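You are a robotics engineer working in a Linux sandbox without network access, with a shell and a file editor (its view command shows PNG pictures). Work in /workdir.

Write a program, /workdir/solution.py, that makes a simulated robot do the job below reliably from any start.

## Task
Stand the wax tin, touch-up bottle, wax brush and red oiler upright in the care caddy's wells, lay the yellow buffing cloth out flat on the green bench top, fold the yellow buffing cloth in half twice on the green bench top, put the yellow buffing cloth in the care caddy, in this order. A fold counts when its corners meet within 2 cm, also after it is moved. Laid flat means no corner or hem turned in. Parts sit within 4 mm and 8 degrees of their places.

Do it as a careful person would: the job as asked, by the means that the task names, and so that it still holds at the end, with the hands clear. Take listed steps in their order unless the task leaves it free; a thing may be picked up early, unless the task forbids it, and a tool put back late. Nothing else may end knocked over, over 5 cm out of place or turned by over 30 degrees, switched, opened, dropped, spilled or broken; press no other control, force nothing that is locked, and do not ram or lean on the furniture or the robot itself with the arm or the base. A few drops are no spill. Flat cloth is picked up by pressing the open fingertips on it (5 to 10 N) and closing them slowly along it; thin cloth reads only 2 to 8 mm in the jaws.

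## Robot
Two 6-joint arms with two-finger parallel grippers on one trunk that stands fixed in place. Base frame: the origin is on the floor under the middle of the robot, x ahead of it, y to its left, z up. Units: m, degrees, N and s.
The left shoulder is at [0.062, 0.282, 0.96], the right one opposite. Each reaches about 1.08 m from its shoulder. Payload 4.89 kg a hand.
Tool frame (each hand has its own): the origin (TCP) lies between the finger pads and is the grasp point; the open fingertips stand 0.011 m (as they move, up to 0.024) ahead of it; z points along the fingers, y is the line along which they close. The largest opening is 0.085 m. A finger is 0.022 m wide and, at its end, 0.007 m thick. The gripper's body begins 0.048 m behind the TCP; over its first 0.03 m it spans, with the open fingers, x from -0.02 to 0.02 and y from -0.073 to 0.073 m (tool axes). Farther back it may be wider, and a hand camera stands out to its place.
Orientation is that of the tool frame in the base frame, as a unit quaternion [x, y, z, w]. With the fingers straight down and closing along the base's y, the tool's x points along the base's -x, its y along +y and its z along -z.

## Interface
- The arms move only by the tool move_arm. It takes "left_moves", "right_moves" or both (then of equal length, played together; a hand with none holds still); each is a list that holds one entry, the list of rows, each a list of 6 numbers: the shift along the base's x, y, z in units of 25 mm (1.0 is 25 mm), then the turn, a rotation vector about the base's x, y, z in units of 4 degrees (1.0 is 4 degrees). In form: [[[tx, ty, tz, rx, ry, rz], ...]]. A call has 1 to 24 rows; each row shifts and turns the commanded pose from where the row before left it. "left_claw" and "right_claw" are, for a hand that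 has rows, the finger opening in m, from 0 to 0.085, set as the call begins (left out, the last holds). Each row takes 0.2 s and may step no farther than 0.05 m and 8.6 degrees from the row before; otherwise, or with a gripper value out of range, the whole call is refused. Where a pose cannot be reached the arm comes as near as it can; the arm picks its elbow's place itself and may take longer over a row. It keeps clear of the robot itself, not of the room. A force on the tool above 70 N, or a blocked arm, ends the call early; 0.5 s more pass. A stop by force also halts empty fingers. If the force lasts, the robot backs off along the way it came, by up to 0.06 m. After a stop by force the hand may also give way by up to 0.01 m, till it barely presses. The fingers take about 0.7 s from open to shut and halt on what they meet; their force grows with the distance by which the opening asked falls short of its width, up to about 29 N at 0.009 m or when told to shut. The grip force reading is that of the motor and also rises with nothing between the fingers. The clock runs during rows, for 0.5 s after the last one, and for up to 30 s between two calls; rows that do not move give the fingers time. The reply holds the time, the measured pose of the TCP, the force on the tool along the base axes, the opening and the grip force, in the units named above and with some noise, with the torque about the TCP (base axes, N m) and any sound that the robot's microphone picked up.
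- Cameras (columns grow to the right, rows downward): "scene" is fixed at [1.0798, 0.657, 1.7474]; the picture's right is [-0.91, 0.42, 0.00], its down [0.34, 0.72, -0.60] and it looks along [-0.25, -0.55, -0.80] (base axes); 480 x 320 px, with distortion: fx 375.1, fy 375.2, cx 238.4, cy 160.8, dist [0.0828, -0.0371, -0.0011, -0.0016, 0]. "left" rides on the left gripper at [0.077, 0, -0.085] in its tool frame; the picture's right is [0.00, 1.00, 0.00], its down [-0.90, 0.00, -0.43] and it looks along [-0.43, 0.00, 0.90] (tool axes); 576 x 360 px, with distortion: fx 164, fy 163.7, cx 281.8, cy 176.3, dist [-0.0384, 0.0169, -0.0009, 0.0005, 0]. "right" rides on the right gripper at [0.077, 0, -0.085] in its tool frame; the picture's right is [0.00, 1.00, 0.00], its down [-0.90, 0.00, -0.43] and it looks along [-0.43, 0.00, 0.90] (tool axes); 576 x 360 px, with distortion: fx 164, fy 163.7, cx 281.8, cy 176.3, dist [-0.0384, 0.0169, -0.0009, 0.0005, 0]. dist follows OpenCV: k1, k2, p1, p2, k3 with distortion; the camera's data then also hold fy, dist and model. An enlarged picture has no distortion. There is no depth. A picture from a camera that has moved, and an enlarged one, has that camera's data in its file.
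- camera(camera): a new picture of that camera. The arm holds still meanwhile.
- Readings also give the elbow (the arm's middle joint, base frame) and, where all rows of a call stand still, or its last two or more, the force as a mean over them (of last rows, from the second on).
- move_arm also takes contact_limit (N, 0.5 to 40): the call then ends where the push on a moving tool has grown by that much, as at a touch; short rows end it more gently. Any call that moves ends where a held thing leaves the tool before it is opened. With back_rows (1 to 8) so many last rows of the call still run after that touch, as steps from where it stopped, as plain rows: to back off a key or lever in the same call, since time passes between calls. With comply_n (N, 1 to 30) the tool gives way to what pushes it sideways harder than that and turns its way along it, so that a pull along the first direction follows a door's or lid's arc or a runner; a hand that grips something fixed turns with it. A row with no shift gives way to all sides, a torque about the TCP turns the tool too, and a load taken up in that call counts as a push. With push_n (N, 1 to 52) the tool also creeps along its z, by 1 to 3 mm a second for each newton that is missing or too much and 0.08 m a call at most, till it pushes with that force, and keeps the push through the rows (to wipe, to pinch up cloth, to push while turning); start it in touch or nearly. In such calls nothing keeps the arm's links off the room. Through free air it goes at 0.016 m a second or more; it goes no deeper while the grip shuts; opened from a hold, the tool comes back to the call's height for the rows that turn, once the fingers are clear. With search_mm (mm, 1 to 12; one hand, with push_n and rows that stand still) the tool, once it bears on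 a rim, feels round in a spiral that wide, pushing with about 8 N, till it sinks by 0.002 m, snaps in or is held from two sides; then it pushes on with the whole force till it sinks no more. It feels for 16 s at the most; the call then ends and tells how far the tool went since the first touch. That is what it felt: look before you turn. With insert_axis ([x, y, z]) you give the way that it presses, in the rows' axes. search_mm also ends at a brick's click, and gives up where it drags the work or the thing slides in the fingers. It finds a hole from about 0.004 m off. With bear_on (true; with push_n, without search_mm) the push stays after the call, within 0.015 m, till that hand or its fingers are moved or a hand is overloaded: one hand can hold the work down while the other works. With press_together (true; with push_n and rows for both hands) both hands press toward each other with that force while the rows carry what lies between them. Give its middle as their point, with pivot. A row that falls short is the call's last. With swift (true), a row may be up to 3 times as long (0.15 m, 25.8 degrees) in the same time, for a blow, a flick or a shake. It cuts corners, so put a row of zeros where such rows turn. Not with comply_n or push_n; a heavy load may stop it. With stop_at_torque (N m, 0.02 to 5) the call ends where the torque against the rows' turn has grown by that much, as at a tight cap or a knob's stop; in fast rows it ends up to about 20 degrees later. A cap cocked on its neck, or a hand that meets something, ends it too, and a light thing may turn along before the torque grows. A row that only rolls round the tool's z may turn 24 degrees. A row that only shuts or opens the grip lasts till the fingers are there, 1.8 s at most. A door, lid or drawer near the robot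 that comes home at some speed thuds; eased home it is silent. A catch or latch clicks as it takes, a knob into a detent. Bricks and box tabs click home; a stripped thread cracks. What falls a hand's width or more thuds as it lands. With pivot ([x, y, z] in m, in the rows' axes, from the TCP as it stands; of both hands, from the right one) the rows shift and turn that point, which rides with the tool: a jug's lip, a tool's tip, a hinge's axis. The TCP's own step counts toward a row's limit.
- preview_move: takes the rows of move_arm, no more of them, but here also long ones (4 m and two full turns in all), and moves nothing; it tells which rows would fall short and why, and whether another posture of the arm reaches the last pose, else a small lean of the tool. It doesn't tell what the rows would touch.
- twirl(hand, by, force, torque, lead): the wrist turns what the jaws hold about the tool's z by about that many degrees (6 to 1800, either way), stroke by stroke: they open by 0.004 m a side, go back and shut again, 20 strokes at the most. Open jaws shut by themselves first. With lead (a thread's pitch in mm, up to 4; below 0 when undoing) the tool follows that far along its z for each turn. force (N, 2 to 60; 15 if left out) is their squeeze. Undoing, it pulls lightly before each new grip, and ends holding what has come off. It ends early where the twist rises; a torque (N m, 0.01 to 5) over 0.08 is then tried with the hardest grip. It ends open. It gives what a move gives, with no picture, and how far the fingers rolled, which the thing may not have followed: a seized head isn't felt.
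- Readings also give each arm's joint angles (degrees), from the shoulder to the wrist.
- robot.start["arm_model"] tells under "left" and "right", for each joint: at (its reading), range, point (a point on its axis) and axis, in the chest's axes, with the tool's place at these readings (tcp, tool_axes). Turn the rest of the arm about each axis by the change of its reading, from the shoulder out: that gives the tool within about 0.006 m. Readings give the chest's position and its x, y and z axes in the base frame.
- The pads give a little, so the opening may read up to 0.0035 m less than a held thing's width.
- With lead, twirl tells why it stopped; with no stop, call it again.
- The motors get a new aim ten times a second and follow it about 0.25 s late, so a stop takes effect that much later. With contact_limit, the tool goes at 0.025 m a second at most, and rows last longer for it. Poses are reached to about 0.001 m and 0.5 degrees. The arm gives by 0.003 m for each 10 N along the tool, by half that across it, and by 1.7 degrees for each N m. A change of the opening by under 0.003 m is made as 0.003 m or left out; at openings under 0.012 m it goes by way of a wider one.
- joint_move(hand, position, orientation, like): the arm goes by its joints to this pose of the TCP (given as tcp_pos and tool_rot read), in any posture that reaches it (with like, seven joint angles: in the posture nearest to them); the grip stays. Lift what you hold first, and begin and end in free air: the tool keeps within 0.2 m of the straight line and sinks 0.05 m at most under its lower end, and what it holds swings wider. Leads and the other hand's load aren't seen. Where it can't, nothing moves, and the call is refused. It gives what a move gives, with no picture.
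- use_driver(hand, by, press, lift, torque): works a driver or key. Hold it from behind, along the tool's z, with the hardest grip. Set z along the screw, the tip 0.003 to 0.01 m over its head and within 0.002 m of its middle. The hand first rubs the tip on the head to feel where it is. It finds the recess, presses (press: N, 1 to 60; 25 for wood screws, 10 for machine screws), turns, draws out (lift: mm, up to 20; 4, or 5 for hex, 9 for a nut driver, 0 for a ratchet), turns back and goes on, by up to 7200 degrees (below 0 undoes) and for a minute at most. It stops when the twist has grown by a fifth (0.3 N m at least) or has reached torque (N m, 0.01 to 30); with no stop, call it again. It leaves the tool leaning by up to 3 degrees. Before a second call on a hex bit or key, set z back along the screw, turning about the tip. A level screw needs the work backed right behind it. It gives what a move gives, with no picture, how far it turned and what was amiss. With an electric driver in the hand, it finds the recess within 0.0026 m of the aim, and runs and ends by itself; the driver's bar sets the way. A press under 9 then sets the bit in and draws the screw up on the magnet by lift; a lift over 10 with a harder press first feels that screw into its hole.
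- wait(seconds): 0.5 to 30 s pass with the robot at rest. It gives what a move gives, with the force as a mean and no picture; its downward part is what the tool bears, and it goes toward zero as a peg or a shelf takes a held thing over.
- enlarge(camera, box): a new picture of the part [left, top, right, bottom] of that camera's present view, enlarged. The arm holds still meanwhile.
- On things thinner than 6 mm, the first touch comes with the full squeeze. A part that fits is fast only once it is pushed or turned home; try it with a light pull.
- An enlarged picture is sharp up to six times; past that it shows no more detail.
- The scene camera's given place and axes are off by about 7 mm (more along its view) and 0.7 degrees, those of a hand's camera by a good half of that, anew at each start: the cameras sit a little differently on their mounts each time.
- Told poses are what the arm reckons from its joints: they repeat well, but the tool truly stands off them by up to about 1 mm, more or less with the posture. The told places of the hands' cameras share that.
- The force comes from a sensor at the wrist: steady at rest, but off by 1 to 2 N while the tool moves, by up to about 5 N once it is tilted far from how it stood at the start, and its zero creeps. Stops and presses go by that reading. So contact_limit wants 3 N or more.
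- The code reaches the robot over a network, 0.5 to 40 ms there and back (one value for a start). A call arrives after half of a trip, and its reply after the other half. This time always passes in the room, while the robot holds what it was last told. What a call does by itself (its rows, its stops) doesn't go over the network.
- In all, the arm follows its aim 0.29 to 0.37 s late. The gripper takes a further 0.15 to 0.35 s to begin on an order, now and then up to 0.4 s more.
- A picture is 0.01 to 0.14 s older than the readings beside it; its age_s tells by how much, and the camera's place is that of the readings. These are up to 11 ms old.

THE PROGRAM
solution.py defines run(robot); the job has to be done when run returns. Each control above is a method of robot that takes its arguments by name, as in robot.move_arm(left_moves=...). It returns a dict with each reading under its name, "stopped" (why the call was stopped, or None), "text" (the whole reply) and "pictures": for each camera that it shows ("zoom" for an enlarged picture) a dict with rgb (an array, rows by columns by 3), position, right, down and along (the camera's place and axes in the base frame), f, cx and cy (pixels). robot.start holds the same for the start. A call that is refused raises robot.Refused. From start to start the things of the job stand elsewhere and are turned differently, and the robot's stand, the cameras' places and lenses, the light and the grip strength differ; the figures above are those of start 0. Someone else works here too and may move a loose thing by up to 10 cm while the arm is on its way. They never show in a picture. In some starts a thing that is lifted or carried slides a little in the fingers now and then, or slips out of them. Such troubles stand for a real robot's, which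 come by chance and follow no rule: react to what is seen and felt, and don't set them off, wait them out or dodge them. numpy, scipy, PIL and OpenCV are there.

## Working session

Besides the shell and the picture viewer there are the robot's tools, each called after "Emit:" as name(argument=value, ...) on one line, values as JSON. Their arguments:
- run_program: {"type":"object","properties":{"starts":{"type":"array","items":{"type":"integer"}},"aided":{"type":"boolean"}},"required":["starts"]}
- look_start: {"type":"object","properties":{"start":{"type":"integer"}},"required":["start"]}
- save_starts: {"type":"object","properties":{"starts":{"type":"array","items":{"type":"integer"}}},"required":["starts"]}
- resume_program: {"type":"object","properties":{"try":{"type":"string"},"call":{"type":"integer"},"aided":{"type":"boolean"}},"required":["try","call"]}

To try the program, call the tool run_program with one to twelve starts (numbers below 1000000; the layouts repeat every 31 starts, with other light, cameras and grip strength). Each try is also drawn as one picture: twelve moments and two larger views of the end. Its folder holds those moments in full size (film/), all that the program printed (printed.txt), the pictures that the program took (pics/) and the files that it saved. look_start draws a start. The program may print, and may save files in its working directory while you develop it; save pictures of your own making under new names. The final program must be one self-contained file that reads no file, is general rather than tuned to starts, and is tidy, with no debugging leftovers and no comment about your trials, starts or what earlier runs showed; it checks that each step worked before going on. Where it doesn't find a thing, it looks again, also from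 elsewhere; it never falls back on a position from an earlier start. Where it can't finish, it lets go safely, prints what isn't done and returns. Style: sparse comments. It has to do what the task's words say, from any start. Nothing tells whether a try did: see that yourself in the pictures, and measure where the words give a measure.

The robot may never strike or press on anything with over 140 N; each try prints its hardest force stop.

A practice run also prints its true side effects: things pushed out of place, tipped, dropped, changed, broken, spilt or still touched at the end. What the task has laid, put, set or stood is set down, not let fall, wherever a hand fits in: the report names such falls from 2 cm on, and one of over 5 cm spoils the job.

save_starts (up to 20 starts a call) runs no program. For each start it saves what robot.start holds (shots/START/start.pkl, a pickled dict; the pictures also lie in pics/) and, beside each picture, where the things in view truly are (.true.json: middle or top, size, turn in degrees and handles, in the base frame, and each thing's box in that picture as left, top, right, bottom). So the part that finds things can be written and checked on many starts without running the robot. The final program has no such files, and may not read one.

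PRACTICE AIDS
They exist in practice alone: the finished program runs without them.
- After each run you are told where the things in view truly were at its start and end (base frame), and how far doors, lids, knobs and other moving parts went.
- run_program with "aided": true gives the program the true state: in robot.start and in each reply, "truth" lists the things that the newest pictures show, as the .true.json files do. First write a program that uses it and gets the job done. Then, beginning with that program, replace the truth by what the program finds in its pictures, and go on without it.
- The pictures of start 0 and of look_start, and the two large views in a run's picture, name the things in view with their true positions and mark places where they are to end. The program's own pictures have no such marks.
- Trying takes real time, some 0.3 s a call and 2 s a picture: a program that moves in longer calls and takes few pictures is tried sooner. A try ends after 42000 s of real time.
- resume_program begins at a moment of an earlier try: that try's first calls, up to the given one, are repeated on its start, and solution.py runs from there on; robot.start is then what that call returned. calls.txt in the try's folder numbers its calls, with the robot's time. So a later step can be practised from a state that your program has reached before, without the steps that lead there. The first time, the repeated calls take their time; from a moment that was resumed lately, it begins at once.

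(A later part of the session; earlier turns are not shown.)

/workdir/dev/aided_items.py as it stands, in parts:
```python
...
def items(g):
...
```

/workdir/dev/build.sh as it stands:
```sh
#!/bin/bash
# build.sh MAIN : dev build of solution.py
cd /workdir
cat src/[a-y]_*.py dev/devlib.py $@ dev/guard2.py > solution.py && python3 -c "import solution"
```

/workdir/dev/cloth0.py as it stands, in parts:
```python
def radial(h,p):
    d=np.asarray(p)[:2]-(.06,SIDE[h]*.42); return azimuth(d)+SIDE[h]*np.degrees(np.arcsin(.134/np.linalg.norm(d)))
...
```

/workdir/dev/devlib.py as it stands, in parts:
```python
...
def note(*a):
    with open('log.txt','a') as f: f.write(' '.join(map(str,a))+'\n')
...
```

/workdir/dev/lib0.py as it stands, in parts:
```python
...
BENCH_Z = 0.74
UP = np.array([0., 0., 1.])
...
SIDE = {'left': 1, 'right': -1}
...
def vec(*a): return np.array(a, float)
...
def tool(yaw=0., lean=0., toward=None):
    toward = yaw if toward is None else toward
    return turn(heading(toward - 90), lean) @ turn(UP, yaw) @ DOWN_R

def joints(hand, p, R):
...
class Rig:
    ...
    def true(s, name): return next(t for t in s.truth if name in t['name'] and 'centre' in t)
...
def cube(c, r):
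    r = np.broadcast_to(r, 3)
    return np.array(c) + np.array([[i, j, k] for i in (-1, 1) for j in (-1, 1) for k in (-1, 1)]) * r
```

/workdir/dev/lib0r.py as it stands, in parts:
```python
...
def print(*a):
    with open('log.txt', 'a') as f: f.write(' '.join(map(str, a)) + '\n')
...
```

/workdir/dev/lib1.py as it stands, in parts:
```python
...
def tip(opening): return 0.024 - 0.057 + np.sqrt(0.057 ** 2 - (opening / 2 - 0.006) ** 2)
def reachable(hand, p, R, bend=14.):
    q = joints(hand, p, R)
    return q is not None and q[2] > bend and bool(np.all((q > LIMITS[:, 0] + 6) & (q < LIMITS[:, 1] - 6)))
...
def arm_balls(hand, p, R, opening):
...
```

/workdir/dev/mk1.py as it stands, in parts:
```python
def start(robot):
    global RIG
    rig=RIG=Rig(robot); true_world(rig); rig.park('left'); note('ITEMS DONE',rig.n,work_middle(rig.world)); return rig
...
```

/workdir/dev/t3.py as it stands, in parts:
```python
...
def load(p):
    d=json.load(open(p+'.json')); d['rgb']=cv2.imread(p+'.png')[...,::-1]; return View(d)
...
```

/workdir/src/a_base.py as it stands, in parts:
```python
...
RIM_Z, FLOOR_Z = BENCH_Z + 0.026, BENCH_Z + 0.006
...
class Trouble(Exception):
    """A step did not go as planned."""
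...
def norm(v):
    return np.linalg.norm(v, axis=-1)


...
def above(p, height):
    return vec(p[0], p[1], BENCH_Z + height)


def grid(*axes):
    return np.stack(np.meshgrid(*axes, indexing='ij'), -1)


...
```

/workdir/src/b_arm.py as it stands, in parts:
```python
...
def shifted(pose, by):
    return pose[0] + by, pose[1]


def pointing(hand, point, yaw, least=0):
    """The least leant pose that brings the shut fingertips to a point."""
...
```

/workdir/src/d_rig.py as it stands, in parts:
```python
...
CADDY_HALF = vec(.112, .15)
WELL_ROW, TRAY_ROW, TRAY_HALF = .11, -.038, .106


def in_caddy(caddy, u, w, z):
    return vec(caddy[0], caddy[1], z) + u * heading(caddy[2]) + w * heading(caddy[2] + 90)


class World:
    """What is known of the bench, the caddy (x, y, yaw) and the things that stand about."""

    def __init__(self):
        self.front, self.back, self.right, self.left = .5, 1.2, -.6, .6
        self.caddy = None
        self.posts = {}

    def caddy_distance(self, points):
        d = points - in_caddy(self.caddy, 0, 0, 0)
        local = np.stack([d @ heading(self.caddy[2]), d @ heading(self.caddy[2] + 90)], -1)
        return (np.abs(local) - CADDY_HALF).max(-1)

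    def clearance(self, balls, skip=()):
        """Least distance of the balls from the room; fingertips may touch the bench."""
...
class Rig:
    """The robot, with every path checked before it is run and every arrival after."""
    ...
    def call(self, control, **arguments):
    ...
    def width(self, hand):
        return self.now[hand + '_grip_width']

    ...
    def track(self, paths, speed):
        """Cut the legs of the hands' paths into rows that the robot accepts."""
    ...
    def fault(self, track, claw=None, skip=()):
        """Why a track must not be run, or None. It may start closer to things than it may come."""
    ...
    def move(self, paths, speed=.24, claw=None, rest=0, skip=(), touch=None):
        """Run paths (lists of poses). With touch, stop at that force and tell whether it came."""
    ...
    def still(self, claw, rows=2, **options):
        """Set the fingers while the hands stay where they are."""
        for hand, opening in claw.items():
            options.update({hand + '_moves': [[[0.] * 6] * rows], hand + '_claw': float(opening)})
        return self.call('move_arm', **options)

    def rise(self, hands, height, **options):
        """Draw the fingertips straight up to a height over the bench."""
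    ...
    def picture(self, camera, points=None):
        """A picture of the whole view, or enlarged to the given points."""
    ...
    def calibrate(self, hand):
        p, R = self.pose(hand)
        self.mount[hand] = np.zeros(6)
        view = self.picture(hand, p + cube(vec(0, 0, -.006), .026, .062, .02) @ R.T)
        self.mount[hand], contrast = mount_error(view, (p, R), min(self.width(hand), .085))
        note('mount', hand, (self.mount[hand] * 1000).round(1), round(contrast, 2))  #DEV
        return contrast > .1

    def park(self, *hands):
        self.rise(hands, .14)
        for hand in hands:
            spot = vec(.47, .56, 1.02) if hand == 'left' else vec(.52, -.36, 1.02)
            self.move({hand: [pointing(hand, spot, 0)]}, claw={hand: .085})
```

```bash
cd /workdir; ls shots/0 shots/0/pics; python3 - <<'E'
import pickle,json
s=pickle.load(open('shots/3/start.pkl','rb')); print(s.keys()); print({k:(v.shape if hasattr(v,'shape') else v) for k,v in s['pictures']['left'].items()})
import glob
f=sorted(glob.glob('shots/3/pics/*left*.true.json'))[0]; print(open(f).read()[:1500])
E
ls runs/014_start33/pics | head; python3 -c "
import cv2,glob
for f in sorted(glob.glob('/workdir/runs/014_start33/pics/*zoom*.png'))[:4]: print(f,cv2.imread(f).shape)"; cat dev/mock.py dev/sm.sh dev/mk1.py
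```

```text
shots/0:
pics
start.pkl

shots/0/pics:
000_left.json
000_left.png
000_left.true.json
000_right.json
000_right.png
000_right.true.json
000_scene.json
000_scene.png
000_scene.true.json
dict_keys(['stopped', 'text', 'time_s', 'left_tcp_pos', 'left_tool_rot', 'left_wrist_force', 'left_torque', 'left_grip_width', 'left_finger_force', 'left_joint angles', 'left_elbow', 'right_tcp_pos', 'right_tool_rot', 'right_wrist_force', 'right_torque', 'right_grip_width', 'right_finger_force', 'right_joint angles', 'right_elbow', 'chest position', 'chest axes', 'pictures', 'arm_model'])
{'position': (3,), 'right': (3,), 'down': (3,), 'along': (3,), 'f': 164.0, 'cx': 281.8, 'cy': 176.3, 'fy': 163.7, 'dist': (5,), 'model': 'radial', 'age_s': 0.05, 'rgb': (360, 576, 3)}
{"time_s": 0.0, "things": [{"name": "care caddy", "centre": [0.815, -0.25, 0.753], "size": [0.224, 0.3, 0.026], "yaw": -145.0, "tilt": 0, "foot_top_z": [0.74, 0.766], "box": [11, 171, 176, 274]}, {"name": "small wax tin", "centre": [0.67, 0.159, 0.76], "size": [0.056, 0.056, 0.041], "yaw": -170.0, "tilt": 0, "foot_top_z": [0.74, 0.781], "box": [245, 174, 274, 207]}, {"name": "touch-up bottle", "centre": [0.708, 0.278, 0.783], "size": [0.036, 0.036, 0.086], "yaw": 1.0, "tilt": 0, "foot_top_z": [0.74, 0.826], "box": [306, 194, 328, 230]}, {"name": "wax brush", "centre": [0.761, 0.132, 0.782], "size": [0.027, 0.027, 0.083], "yaw": 140.0, "tilt": 0, "foot_top_z": [0.74, 0.823], "box": [240, 214, 257, 248]}, {"name": "red oiler", "centre": [0.625, -0.032, 0.782], "size": [0.022, 0.022, 0.084], "yaw": -84.0, "tilt": 0, "foot_top_z": [0.74, 0.824], "box": [140, 162, 176, 186]}, {"name": "yellow buffing cloth", "centre": [0.904, 0.194, 0.765], "corners": [[0.854, 0.116, 0.745], [0.899, 0.082, 0.743], [0.969, 0.257, 0.764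], [0.905, 0.295, 0.742]], "top_z": 0.809, "own_corners": [[0.852, 0.199, 0.741], [0.899, 0.082, 0.743], [0.844, 0.18, 0.766], [0.879, 0.253, 0.741]], "lies_open": 0.16, "box": [239, 244, 314, 290]}, {"name": "green bench top", "top": [0.92, -0.125, 0.74], "size": [1.02, 0.63], "yaw": -90.0}, {"name": "care caddy", "top": [0.793, -0.219, 0.746], "size": [0.212, 0.212], "yaw": -145.0}, {"name": "model drawer", "centre": [0.704, 0.545, 0.765], "size": [0.092, 0.092, 0.0
218_scene.json
218_scene.png
219_left.json
219_left.png
220_right.json
220_right.png
222_scene.json
222_scene.png
223_zoom.json
223_zoom.png
/workdir/runs/014_start33/pics/223_zoom.png (358, 576, 3)
/workdir/runs/014_start33/pics/224_zoom.png (358, 576, 3)
/workdir/runs/014_start33/pics/231_zoom.png (358, 576, 3)
/workdir/runs/014_start33/pics/238_zoom.png (358, 576, 3)
import sys,pickle,json,runpy,os,numpy as np
from scipy.spatial.transform import Rotation as Rot
L={}; exec(open('/workdir/dev/lib0.py').read(),L); exec(open('/workdir/dev/lib1.py').read(),L)
class Refused(Exception): pass
class Mock:
    Refused=Refused
    def __init__(s,n):
        s.start=pickle.load(open(f'/workdir/shots/{n}/start.pkl','rb')); T={}
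        for c in ['scene','left','right']:
            for t in json.load(open(f'/workdir/shots/{n}/pics/000_{c}.true.json'))['things']: T[(t['name'],'top' in t)]=t
        s.truth=list(T.values()); s.start['truth']=s.truth; s.t=0
        s.P={h:[np.array(s.start[h+'_tcp_pos']),Rot.from_quat(s.start[h+'_tool_rot']).as_matrix(),.085] for h in ('left','right')}
    def reply(s,text='',stopped=None):
        r=dict(s.start); r.pop('pictures'); r.update(text=text or 'time_s',stopped=stopped,time_s=round(s.t,1),pictures={})
        for h,(p,R,w) in s.P.items():
            q=L['joints'](h,p,R)
            r.update({h+'_tcp_pos':p.round(4).tolist(),h+'_tool_rot':Rot.from_matrix(R).as_quat().tolist(),h+'_grip_width':w,h+'_mean force':[0,0,0]})
        return r
    def move_arm(s,**k):
        hs=[h for h in s.P if h+'_moves' in k]; n=len(k[hs[0]+'_moves'][0]); assert 1<=n<=24 and all(len(k[h+'_moves'][0])==n for h in hs)
        for h in hs:
            a=np.array(k[h+'_moves'][0]); assert np.isfinite(a).all(); f=3 if k.get('swift') else 1
            if np.linalg.norm(a[:,:3],axis=1).max()>2*f or np.linalg.norm(a[:,3:],axis=1).max()>2.15*f: raise Refused('row too long')
            if h+'_claw' in k: assert 0<=k[h+'_claw']<=.085; s.P[h][2]=max(k[h+'_claw'],.002 if not hasattr(s,'wide') else s.wide)
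        s.t+=.5
        for i in range(n):
            s.t+=.2
            for h in hs:
                a=np.array(k[h+'_moves'][0][i]); p=s.P[h][0]+a[:3]*.025; R=Rot.from_rotvec(np.radians(a[3:]*4)).as_matrix()@s.P[h][1]
                q=L['joints'](h,p,R)
                if q is None or (q<L['LIMITS'][:,0]).any() or (q>L['LIMITS'][:,1]).any():
                    print('MOCK out of reach',h,p.round(3),R[:,2].round(2),q,'t',round(s.t,1)); return s.reply('out of reach')
                if (p+R[:,2]*L['tip'](s.P[h][2]))[2]<.7405 and a[2]<0:
                    if 'contact_limit' not in k: print('MOCK hit bench',h,p.round(3))
                    return s.reply('as much as was asked','touch')
                s.P[h][:2]=p,R
            A,B=[L['arm_balls'](h,*s.P[h]) for h in ('left','right')]
            d=(np.linalg.norm(A[:,None,:3]-B[:,:3],axis=2)-A[:,3:4]-B[:,3]).min()
            if d<.01 and i%4==0: print('MOCK arms close %.3f'%d,s.P['left'][0].round(2),s.P['right'][0].round(2))
        return s.reply()
    def camera(s,camera):
        d=dict(s.start['pictures'][camera])
        if camera!='scene':
            p,R,_=s.P[camera]; d.update(position=p+R@[.077,0,-.085],right=R[:,1],down=R@[-.903,0,-.43],along=R@[-.43,0,.903])
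            if hasattr(s,'poly'):
                import cv2,inspect
                names=[f.function for f in inspect.stack(0)]
                if 'calibrate' not in names:
                    v=L['View'](d); im=np.full_like(d['rgb'],(70,92,78)); poly=s.poly(names)
                    P=np.vstack([np.linspace(a,b,20) for a,b in zip(poly,np.roll(poly,-1,0))])
                    cv2.fillPoly(im,[(v.px(P)*16).astype(np.int32)],(190,155,50),cv2.LINE_AA,4); d['rgb']=im
        return dict(text='time_s',stopped=None,pictures={camera:d},truth=s.truth)
    def enlarge(s,camera,box):
        r=s.camera(camera); r['pictures']={'zoom':r['pictures'][camera]}; return r
    def wait(s,seconds): s.t+=seconds; return s.reply()
if __name__=='__main__':
    os.makedirs('/tmp/mock',exist_ok=True); os.chdir('/tmp/mock'); open('log.txt','w')
    G=runpy.run_path('/workdir/solution.py'); m=Mock(int(sys.argv[1]))
    if len(sys.argv)>2: G['run'].__globals__['m']=m; exec(open(sys.argv[2]).read() if os.path.exists(sys.argv[2]) else sys.argv[2],G['run'].__globals__)
    G['run'](m); print('sim',m.t)
#!/bin/bash
# sm.sh HOOK STARTS...: smoke test
cd /workdir; h=$1; shift
for s in $@; do echo "== $s $(python3 dev/mock.py $s /workdir/dev/$h | tail -3)"; grep -E "TROUBLE|FLAT|ROUND|DONE|!" /tmp/mock/log.txt | cut -c1-130 | head -12; if grep -q CRASH /tmp/mock/log.txt; then tail -9 /tmp/mock/log.txt | cut -c1-200; break; fi; done
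def start(robot):
    global RIG
    rig=RIG=Rig(robot); true_world(rig); rig.park('left'); note('ITEMS DONE',rig.n,work_middle(rig.world)); return rig
_S={'n':0}
def _poly(names):
    M=work_middle(RIG.world)+UP*.002; f=lambda *p:np.array([M+(x,y,0) for x,y in p])
    if 'survey' in names: _S['n']+=1; _S['p']=[f((.1,.18),(.05,.1),(.06,-.05),(.13,-.05),(.15,.12)),f((.15,.14),(-.15,.14),(-.15,-.14),(.1,-.14),(.15,-.09)),f((.15,.15),(-.15,.15),(-.15,-.15),(.15,-.15))][min(_S['n']-1,2)]
    elif 'hanging_length' in names: T=RIG.tips('left'); return np.array([T,T+(-.04,.04,-.3),T+(0,0,-.44),T+(.04,-.04,-.3)])
    elif names[2]=='picture' and names[3]=='draw_out' or names[1]=='picture' and names[2]=='draw_out' or 'draw_out' in names[:5] and 'pinch' not in names: _S['p']=f((-.05,-.08),(0,-.03),(0,.1),(-.1,.1),(-.1,-.03))
    elif 'open_from_corner' in names and 'pinch' not in names: _S['p']=f((.1,0),(-.13,.21),(-.13,-.21))
    return _S['p']
m.poly=_poly
```

```bash
cd /workdir; cat > src/f_items.py <<'E'


# ---------------------------------------------------------------- standing the items in their wells

Plan = namedtuple('Plan', 'cost hand lean height yaw_from yaw_to')


def well(world, name):
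    return in_caddy(world.caddy, ITEMS[name].well, WELL_ROW, FLOOR_Z)


def opening(name, spare):
    return min(2 * ITEMS[name].radius + spare, .085)


def grip_pose(name, foot, yaw, lean, height):
    """The pose that holds a standing item with the fingertips at a height above its foot."""
    R = tool(yaw, lean)
    pad = foot + UP * (height + .011 * abs(np.sin(np.radians(lean))) + .012 * np.cos(np.radians(lean)))
    return pad - R[:, 2] * (tip(opening(name, 0)) - .012), R


def grip_yaws(world, hand, name, foot, lean, height, spare):
    """(cost, yaw) for each heading at which the hand can get at an item."""
    options = []
    for offset in range(-160, 161, 10):
        yaw = radial(hand, foot) + offset
        pose = grip_pose(name, foot, yaw, lean, height)
        if reachable(hand, pose) and reachable(hand, shifted(pose, .08 * UP), 12):
            room = min(world.clearance(arm_balls(hand, shifted(pose, z * UP), opening(name, spare)), [name])
                       for z in (0, .02))
            if room > .003:
                options.append((60 * max(.02 - room, 0) + abs(offset) / 600
                                + max(30 - joints(hand, pose)[2], 0) / 40, yaw))
    return options


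def plan_carry(world, hand, name, goal):
    plans = []
    for lean in (0, 8, -8, 15, -15, 22, -22, 28, -28, 35, -35):
        for rank, height in enumerate(ITEMS[name].grips):
            cost = abs(lean) / 22 + .3 * rank
            if plans and cost >= min(plans).cost:
                continue
            here = grip_yaws(world, hand, name, world.feet[name], lean, height, .028)
            there = grip_yaws(world, hand, name, goal, lean, height, .008) if here else []
            plans += [Plan(cost + a + b + abs(yaw_a - yaw_b) / 600, hand, lean, height, yaw_a, yaw_b)
                      for a, yaw_a in here for b, yaw_b in there]
    return min(plans, default=None)


def distance_to_posts(world, points, name):
    posts = np.array([post for other, posts in world.posts.items() if other != name for post in posts] + [(9, 9, 0, 0)])
    return (norm(points[..., None, :2] - posts[:, :2]) - posts[:, 2]).min(-1)


def free_spot(world, name, near):
    """A place on the bench, clear of everything and in reach of both hands."""
    spots = grid(world.front + np.arange(.06, .2, .02), np.arange(-.16, .21, .02), [BENCH_Z]).reshape(-1, 3)
    room = np.minimum(distance_to_posts(world, spots, name), world.caddy_distance(spots))
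    return spots[np.argmin(norm(spots - near) + 20 * np.maximum(ITEMS[name].radius + .055 - room, 0))]


def low_routes(world, name, start, goal):
    """Ways for an item's foot that pass between the other things, the best first."""
    bends = grid(world.front + np.arange(.04, .5, .04), np.arange(world.right + .04, world.left, .04), [0]).reshape(-1, 3)
    bends = np.vstack([(start + goal) / 2, bends])
    t = np.linspace(0, 1, 17)[1:, None]
    routes = np.concatenate([start + t * (bends[:, None] - start), bends[:, None] + t * (goal - bends[:, None])], 1)
    room = distance_to_posts(world, routes, name) - ITEMS[name].radius
    wanted = np.minimum(.035, .004 + .5 * np.minimum(norm((routes - start)[..., :2]), norm((routes - goal)[..., :2])))
    cost = norm((bends - start)[:, :2]) + norm((bends - goal)[:, :2]) + 10 * np.maximum(wanted - room, 0).max(1)
    routes[..., 2] = BENCH_Z + np.clip(.06 + .6 * (ITEMS[name].radius - world.caddy_distance(routes)), .015, .04)
    return [routes[i] for i in np.argsort(cost) if (room[i] > wanted[i] / 2).all()][:25]


def gripped(rig, hand, name):
    return -.006 < rig.width(hand) - opening(name, 0) < .003


def take(rig, name, plan):
    hand = plan.hand

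    def pose(up=0.):
        return shifted(grip_pose(name, rig.world.feet[name], plan.yaw_from, plan.lean, plan.height), up * UP)

    rig.rise([hand], .12)
    rig.move({hand: [pose(.115 - plan.height)]}, claw={hand: opening(name, .028)})
    look_at_item(rig, hand, name, .012)
    rig.move({hand: [pose(ITEMS[name].height + .008 - plan.height)]}, skip=[name])
    if rig.move({hand: [pose()]}, skip=[name], touch=5):
        raise Trouble(f'the fingers met something over the {name}')
    look_at_item(rig, hand, name, .008)
    rig.move({hand: [pose()]}, skip=[name])
    rig.still({hand: 0})
    if not gripped(rig, hand, name):
        raise Trouble(f'the {name} is not in the hand')


def bring(rig, name, plan, goal):
    """Carry the held item to over a goal: low between the other things, else over them."""
    hand, start = plan.hand, rig.world.feet[name]
    high = [above(start + t * (goal - start), .1) for t in np.linspace(0, 1, 5)] + [above(goal, .04)]
    for route in low_routes(rig.world, name, start, goal) + [high]:
        feet = [above(start, route[0][2] - BENCH_Z), *route]
        way = np.r_[0, np.cumsum(norm(np.diff(feet, axis=0)[:, :2]))]
        turned = np.clip((way / (way[-1] + 1e-6) - .1) / .7, 0, 1)
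        path = [grip_pose(name, foot, plan.yaw_from + t * (plan.yaw_to - plan.yaw_from), plan.lean, plan.height)
                for foot, t in zip(feet, turned)]
        if not rig.fault(rig.track({hand: path}, .16), skip=[name]):
            rig.move({hand: path}, .16, skip=[name])
            break
    else:
        raise Trouble(f'there is no way to carry the {name}')
    if not gripped(rig, hand, name):
        raise Trouble(f'the {name} slipped out')


def release(rig, name, hand, foot):
    rig.still({hand: opening(name, .01)})
    rig.world.place(name, foot)
    rig.rise([hand], .12, skip=[name])


def set_down(rig, name, plan, spot):
    bring(rig, name, plan, spot)
    pose = grip_pose(name, spot, plan.yaw_to, plan.lean, plan.height)
    rig.move({plan.hand: [shifted(pose, -.006 * UP)]}, skip=[name], touch=4)
    release(rig, name, plan.hand, spot)


def insert(rig, name, plan):
    """Lower the held item into its well, feeling for the opening if it lands on the rim."""
    hand, world = plan.hand, rig.world
    for _ in range(3):
        bring(rig, name, plan, well(world, name))
        world.place(name, well(world, name))
        plan = plan._replace(yaw_from=plan.yaw_to)
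        look_at_caddy(rig, hand)
        if norm(well(world, name) - world.feet[name]) < .008:
            break
    else:
        raise Trouble('the caddy does not stay put')
    seat = grip_pose(name, well(world, name), plan.yaw_to, plan.lean, plan.height)
    rig.move({hand: [shifted(seat, .034 * UP)]}, skip=[name])
    rig.move({hand: [shifted(seat, -.004 * UP)]}, skip=[name, 'caddy'], touch=5)
    note('   down', name, ((rig.pose(hand)[0] - seat[0]) * 1000).round(1))  #DEV
    if rig.pose(hand)[0][2] > seat[0][2] + .005:
        rig.call('move_arm', **{hand + '_moves': [[[0.] * 6] * 5]}, push_n=8, search_mm=5, insert_axis=[0, 0, -1])
        note('   searched', ((rig.pose(hand)[0] - seat[0]) * 1000).round(1))  #DEV
    if rig.pose(hand)[0][2] > seat[0][2] + .015:
        raise Trouble(f'the {name} does not go into its well')
    release(rig, name, hand, well(world, name))
    look_at_item(rig, hand, name, .008)


def seated(world, name):
    return name in world.feet and norm(world.feet[name] - well(world, name)) < .005


def put_back(rig, name, plan):
    """After a mishap: stand a held item on the bench and draw the hands back."""
    hand = plan.hand
    if gripped(rig, hand, name):
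        foot = rig.pose(hand)[0] - grip_pose(name, vec(0, 0, 0), rig.yaw(hand), plan.lean, plan.height)[0]
        rig.world.place(name, foot)
        spot = free_spot(rig.world, name, foot)
        yaws = grip_yaws(rig.world, hand, name, spot, plan.lean, plan.height, .008) or [(0, radial(hand, spot))]
        set_down(rig, name, plan._replace(yaw_from=rig.yaw(hand), yaw_to=min(yaws)[1]), spot)
    else:
        rig.still({hand: max(rig.width(hand), opening(name, .01))})
        rig.rise([hand], .12, skip=[name])


def stand_in_well(rig, name):
    world = rig.world
    for _ in range(8):
        if seated(world, name):
            return
        plan = None
        try:
            if name not in world.feet:
                raise Trouble(f'the {name} is not to be seen')
            plan = plan_carry(world, 'right', name, well(world, name))
            note('ITEM', name, rig.n, plan and np.round(plan[2:], 3))  #DEV
            if plan:
                rig.park('left')
                take(rig, name, plan)
                insert(rig, name, plan)
                continue
            spot = free_spot(world, name, world.feet[name])
            plan = plan_carry(world, 'left', name, spot)
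            if not plan:
                raise Trouble(f'neither hand can get at the {name}')
            rig.park('right')
            take(rig, name, plan)
            set_down(rig, name, plan, spot)
        except Trouble as trouble:
            note('TROUBLE', trouble)  #DEV
            if plan:
                put_back(rig, name, plan)
            find_things(rig)
    if not seated(world, name):
        raise Trouble(f'the {name} is not in its well')
E
python3 - <<'E'
import re
p='/workdir/src/d_rig.py'; s=open(p).read()
s=s.replace("""WELL_ROW, TRAY_ROW, TRAY_HALF = .11, -.038, .106
""","""WELL_ROW, TRAY_ROW, TRAY_HALF = .11, -.038, .106
Item = namedtuple('Item', 'radius height well bore grips')
ITEMS = {
    'wax tin': Item(.028, .041, -.0747, .029, (.025,)),
    'touch-up bottle': Item(.018, .086, -.0075, .019, (.030, .042)),
    'wax brush': Item(.013, .083, .0451, .0142, (.027, .044)),
    'red oiler': Item(.011, .084, .0911, .012, (.027, .036)),
}
""")
s=s.replace("""        self.posts = {}

""","""        self.feet, self.posts = {}, {}

    def place(self, name, foot):
        self.feet[name] = foot
        self.posts[name] = [(foot[0], foot[1], ITEMS[name].radius, foot[2] + ITEMS[name].height)]

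""")
s=s.replace("""        self.rise(hands, .14)
        for hand in hands:
            spot = vec(.47, .56, 1.02) if hand == 'left' else vec(.52, -.36, 1.02)
            self.move({hand: [pointing(hand, spot, 0)]}, claw={hand: .085})
""","""        self.rise(hands, .14)
        for hand in hands:
            pose = pointing(hand, vec(.47, .56, 1.02) if hand == 'left' else vec(.52, -.36, 1.02), 0)
            if norm(self.pose(hand)[0] - pose[0]) > .01 or self.width(hand) < .08:
                self.move({hand: [pose]}, claw={hand: .085})
""")
open(p,'w').write(s)
E
cat > dev/stubs.py <<'E'

import pickle
_V=[]
def save(kind,rig,view,**k):
    _V.append(dict(kind=kind,view=dict(view.__dict__),truth=rig.truth,poses={h:(*rig.pose(h),rig.width(h)) for h in SIDE},**k)); pickle.dump(_V[-1],open('d%02d.pkl'%len(_V),'wb'))
def true_foot(rig,name):
    t=true(rig,name); return t and vec(*t['centre'][:2],t['foot_top_z'][0])
def find_things(rig):
    W=rig.world; rig.rise(SIDE,.14)
    rig.move({h:[(vec(.78,s*.24,1.06),tool(0,8))] for h,s in SIDE.items()},claw={h:.085 for h in SIDE})
    for h,s in list(SIDE.items())+[('scene',0)]:
        save('survey',rig,rig.picture(h,cube(vec(.88,s*.26,.76),.31,.32 if s else .6,0)),hand=h)
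        if s: save('whole',rig,rig.picture(h),hand=h)
        b=true(rig,'bench','top'); c=true(rig,'caddy'); t=true(rig,'cloth')
        if b: b=b['top']; W.front,W.back,W.right,W.left=b[0]-.315,b[0]+.315,b[1]-.51,b[1]+.51
        if c: W.caddy=vec(*c['centre'][:2],c['yaw'])
        if t: c=t['centre']; W.posts['cloth']=[(c[0],c[1]+d,.05,.81) for d in (-.06,0,.06)]
        for n in ITEMS:
            if true_foot(rig,n) is not None: W.place(n,true_foot(rig,n))
def look_at_item(rig,hand,name,reach):
    f=rig.world.feet[name]; it=ITEMS[name]
    save('item',rig,rig.picture(hand,cube(f+UP*it.height/2,it.radius+.02,it.radius+.02,it.height/2)),hand=hand,name=name,guess=f)
    g=true_foot(rig,name)
    if g is None or norm(g-f)>reach: raise Trouble('moved %s'%name)
    rig.world.place(name,g)
def look_at_caddy(rig,hand):
    W=rig.world; save('caddy',rig,rig.picture(hand,np.array([in_caddy(W.caddy,u,w,RIM_Z) for u,w in cube(vec(0,0),.125,.165)])),hand=hand,guess=W.caddy)
    c=true(rig,'caddy'); W.caddy=vec(*c['centre'][:2],c['yaw'])
def run(robot):
    rig=Rig(robot)
    for h in SIDE: rig.calibrate(h)
    find_things(rig)
    for name in ITEMS: stand_in_well(rig,name)
    find_things(rig); note('ITEMS DONE',rig.n,rig.now['time_s'])
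E
bash dev/build.sh dev/stubs.py
cat > dev/mk2.py <<'E'
_rel=release
def release(rig,name,hand,foot):
    t=true(rig,name); t['centre']=[*foot[:2],0]; t['foot_top_z']=[foot[2],0]; _rel(rig,name,hand,foot)
_take=take
def take(rig,name,plan):
    m.wide=2*ITEMS[name].radius-.001; _take(rig,name,plan)
def save(*a,**k): pass
E
(for s in $(seq 0 30); do echo "$s $(python3 dev/mock.py $s /workdir/dev/mk2.py | tail -2 | tr '\n' ' ') $(grep -E 'TROUBLE|Error|DONE' /tmp/mock/log.txt | sort | uniq -c | cut -c5-110 | tr '\n' ' ')"; done) 2>&1 | cut -c1-230
```

```text
0 sim 96.40000000000057    1 ITEMS DONE 92 96.4 
1 sim 99.7000000000006    1 ITEMS DONE 93 99.7 
2 sim 79.9000000000004    1 ITEMS DONE 77 79.9 
3 sim 77.70000000000039    1 ITEMS DONE 77 77.7 
4 sim 71.2000000000003    1 ITEMS DONE 76 71.2 
5 sim 73.00000000000033    1 ITEMS DONE 76 73.0 
6 sim 72.60000000000032    1 ITEMS DONE 76 72.6 
7 sim 77.50000000000038    1 ITEMS DONE 77 77.5 
8 sim 80.40000000000042    1 ITEMS DONE 78 80.4 
9 sim 71.6000000000003    1 ITEMS DONE 76 71.6 
10 sim 102.20000000000063    1 ITEMS DONE 94 102.2 
11 sim 72.20000000000032    1 ITEMS DONE 76 72.2 
12 sim 73.60000000000034    1 ITEMS DONE 76 73.6 
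13 sim 70.10000000000029    1 ITEMS DONE 75 70.1 
14 sim 77.50000000000038    1 ITEMS DONE 77 77.5 
15 sim 80.60000000000042    1 ITEMS DONE 78 80.6 
16 sim 76.80000000000037    1 ITEMS DONE 76 76.8 
17 sim 75.90000000000036    1 ITEMS DONE 77 75.9 
18 sim 78.7000000000004    1 ITEMS DONE 77 78.7 
19 sim 74.80000000000035    1 ITEMS DONE 76 74.8 
20 sim 73.80000000000034    1 ITEMS DONE 76 73.8 
21 sim 73.60000000000034    1 ITEMS DONE 76 73.6 
22 sim 70.8000000000003    1 ITEMS DONE 76 70.8 
23 sim 75.00000000000034    1 ITEMS DONE 76 75.0 
24 sim 77.90000000000038    1 ITEMS DONE 77 77.9 
25 sim 72.60000000000032    1 ITEMS DONE 76 72.6 
26 sim 73.80000000000034    1 ITEMS DONE 76 73.8 
27 sim 75.90000000000036    1 ITEMS DONE 77 75.9 
28 sim 75.10000000000035    1 ITEMS DONE 77 75.1 
29 sim 80.60000000000042    1 ITEMS DONE 78 80.6 
30 sim 71.4000000000003    1 ITEMS DONE 76 71.4 
```

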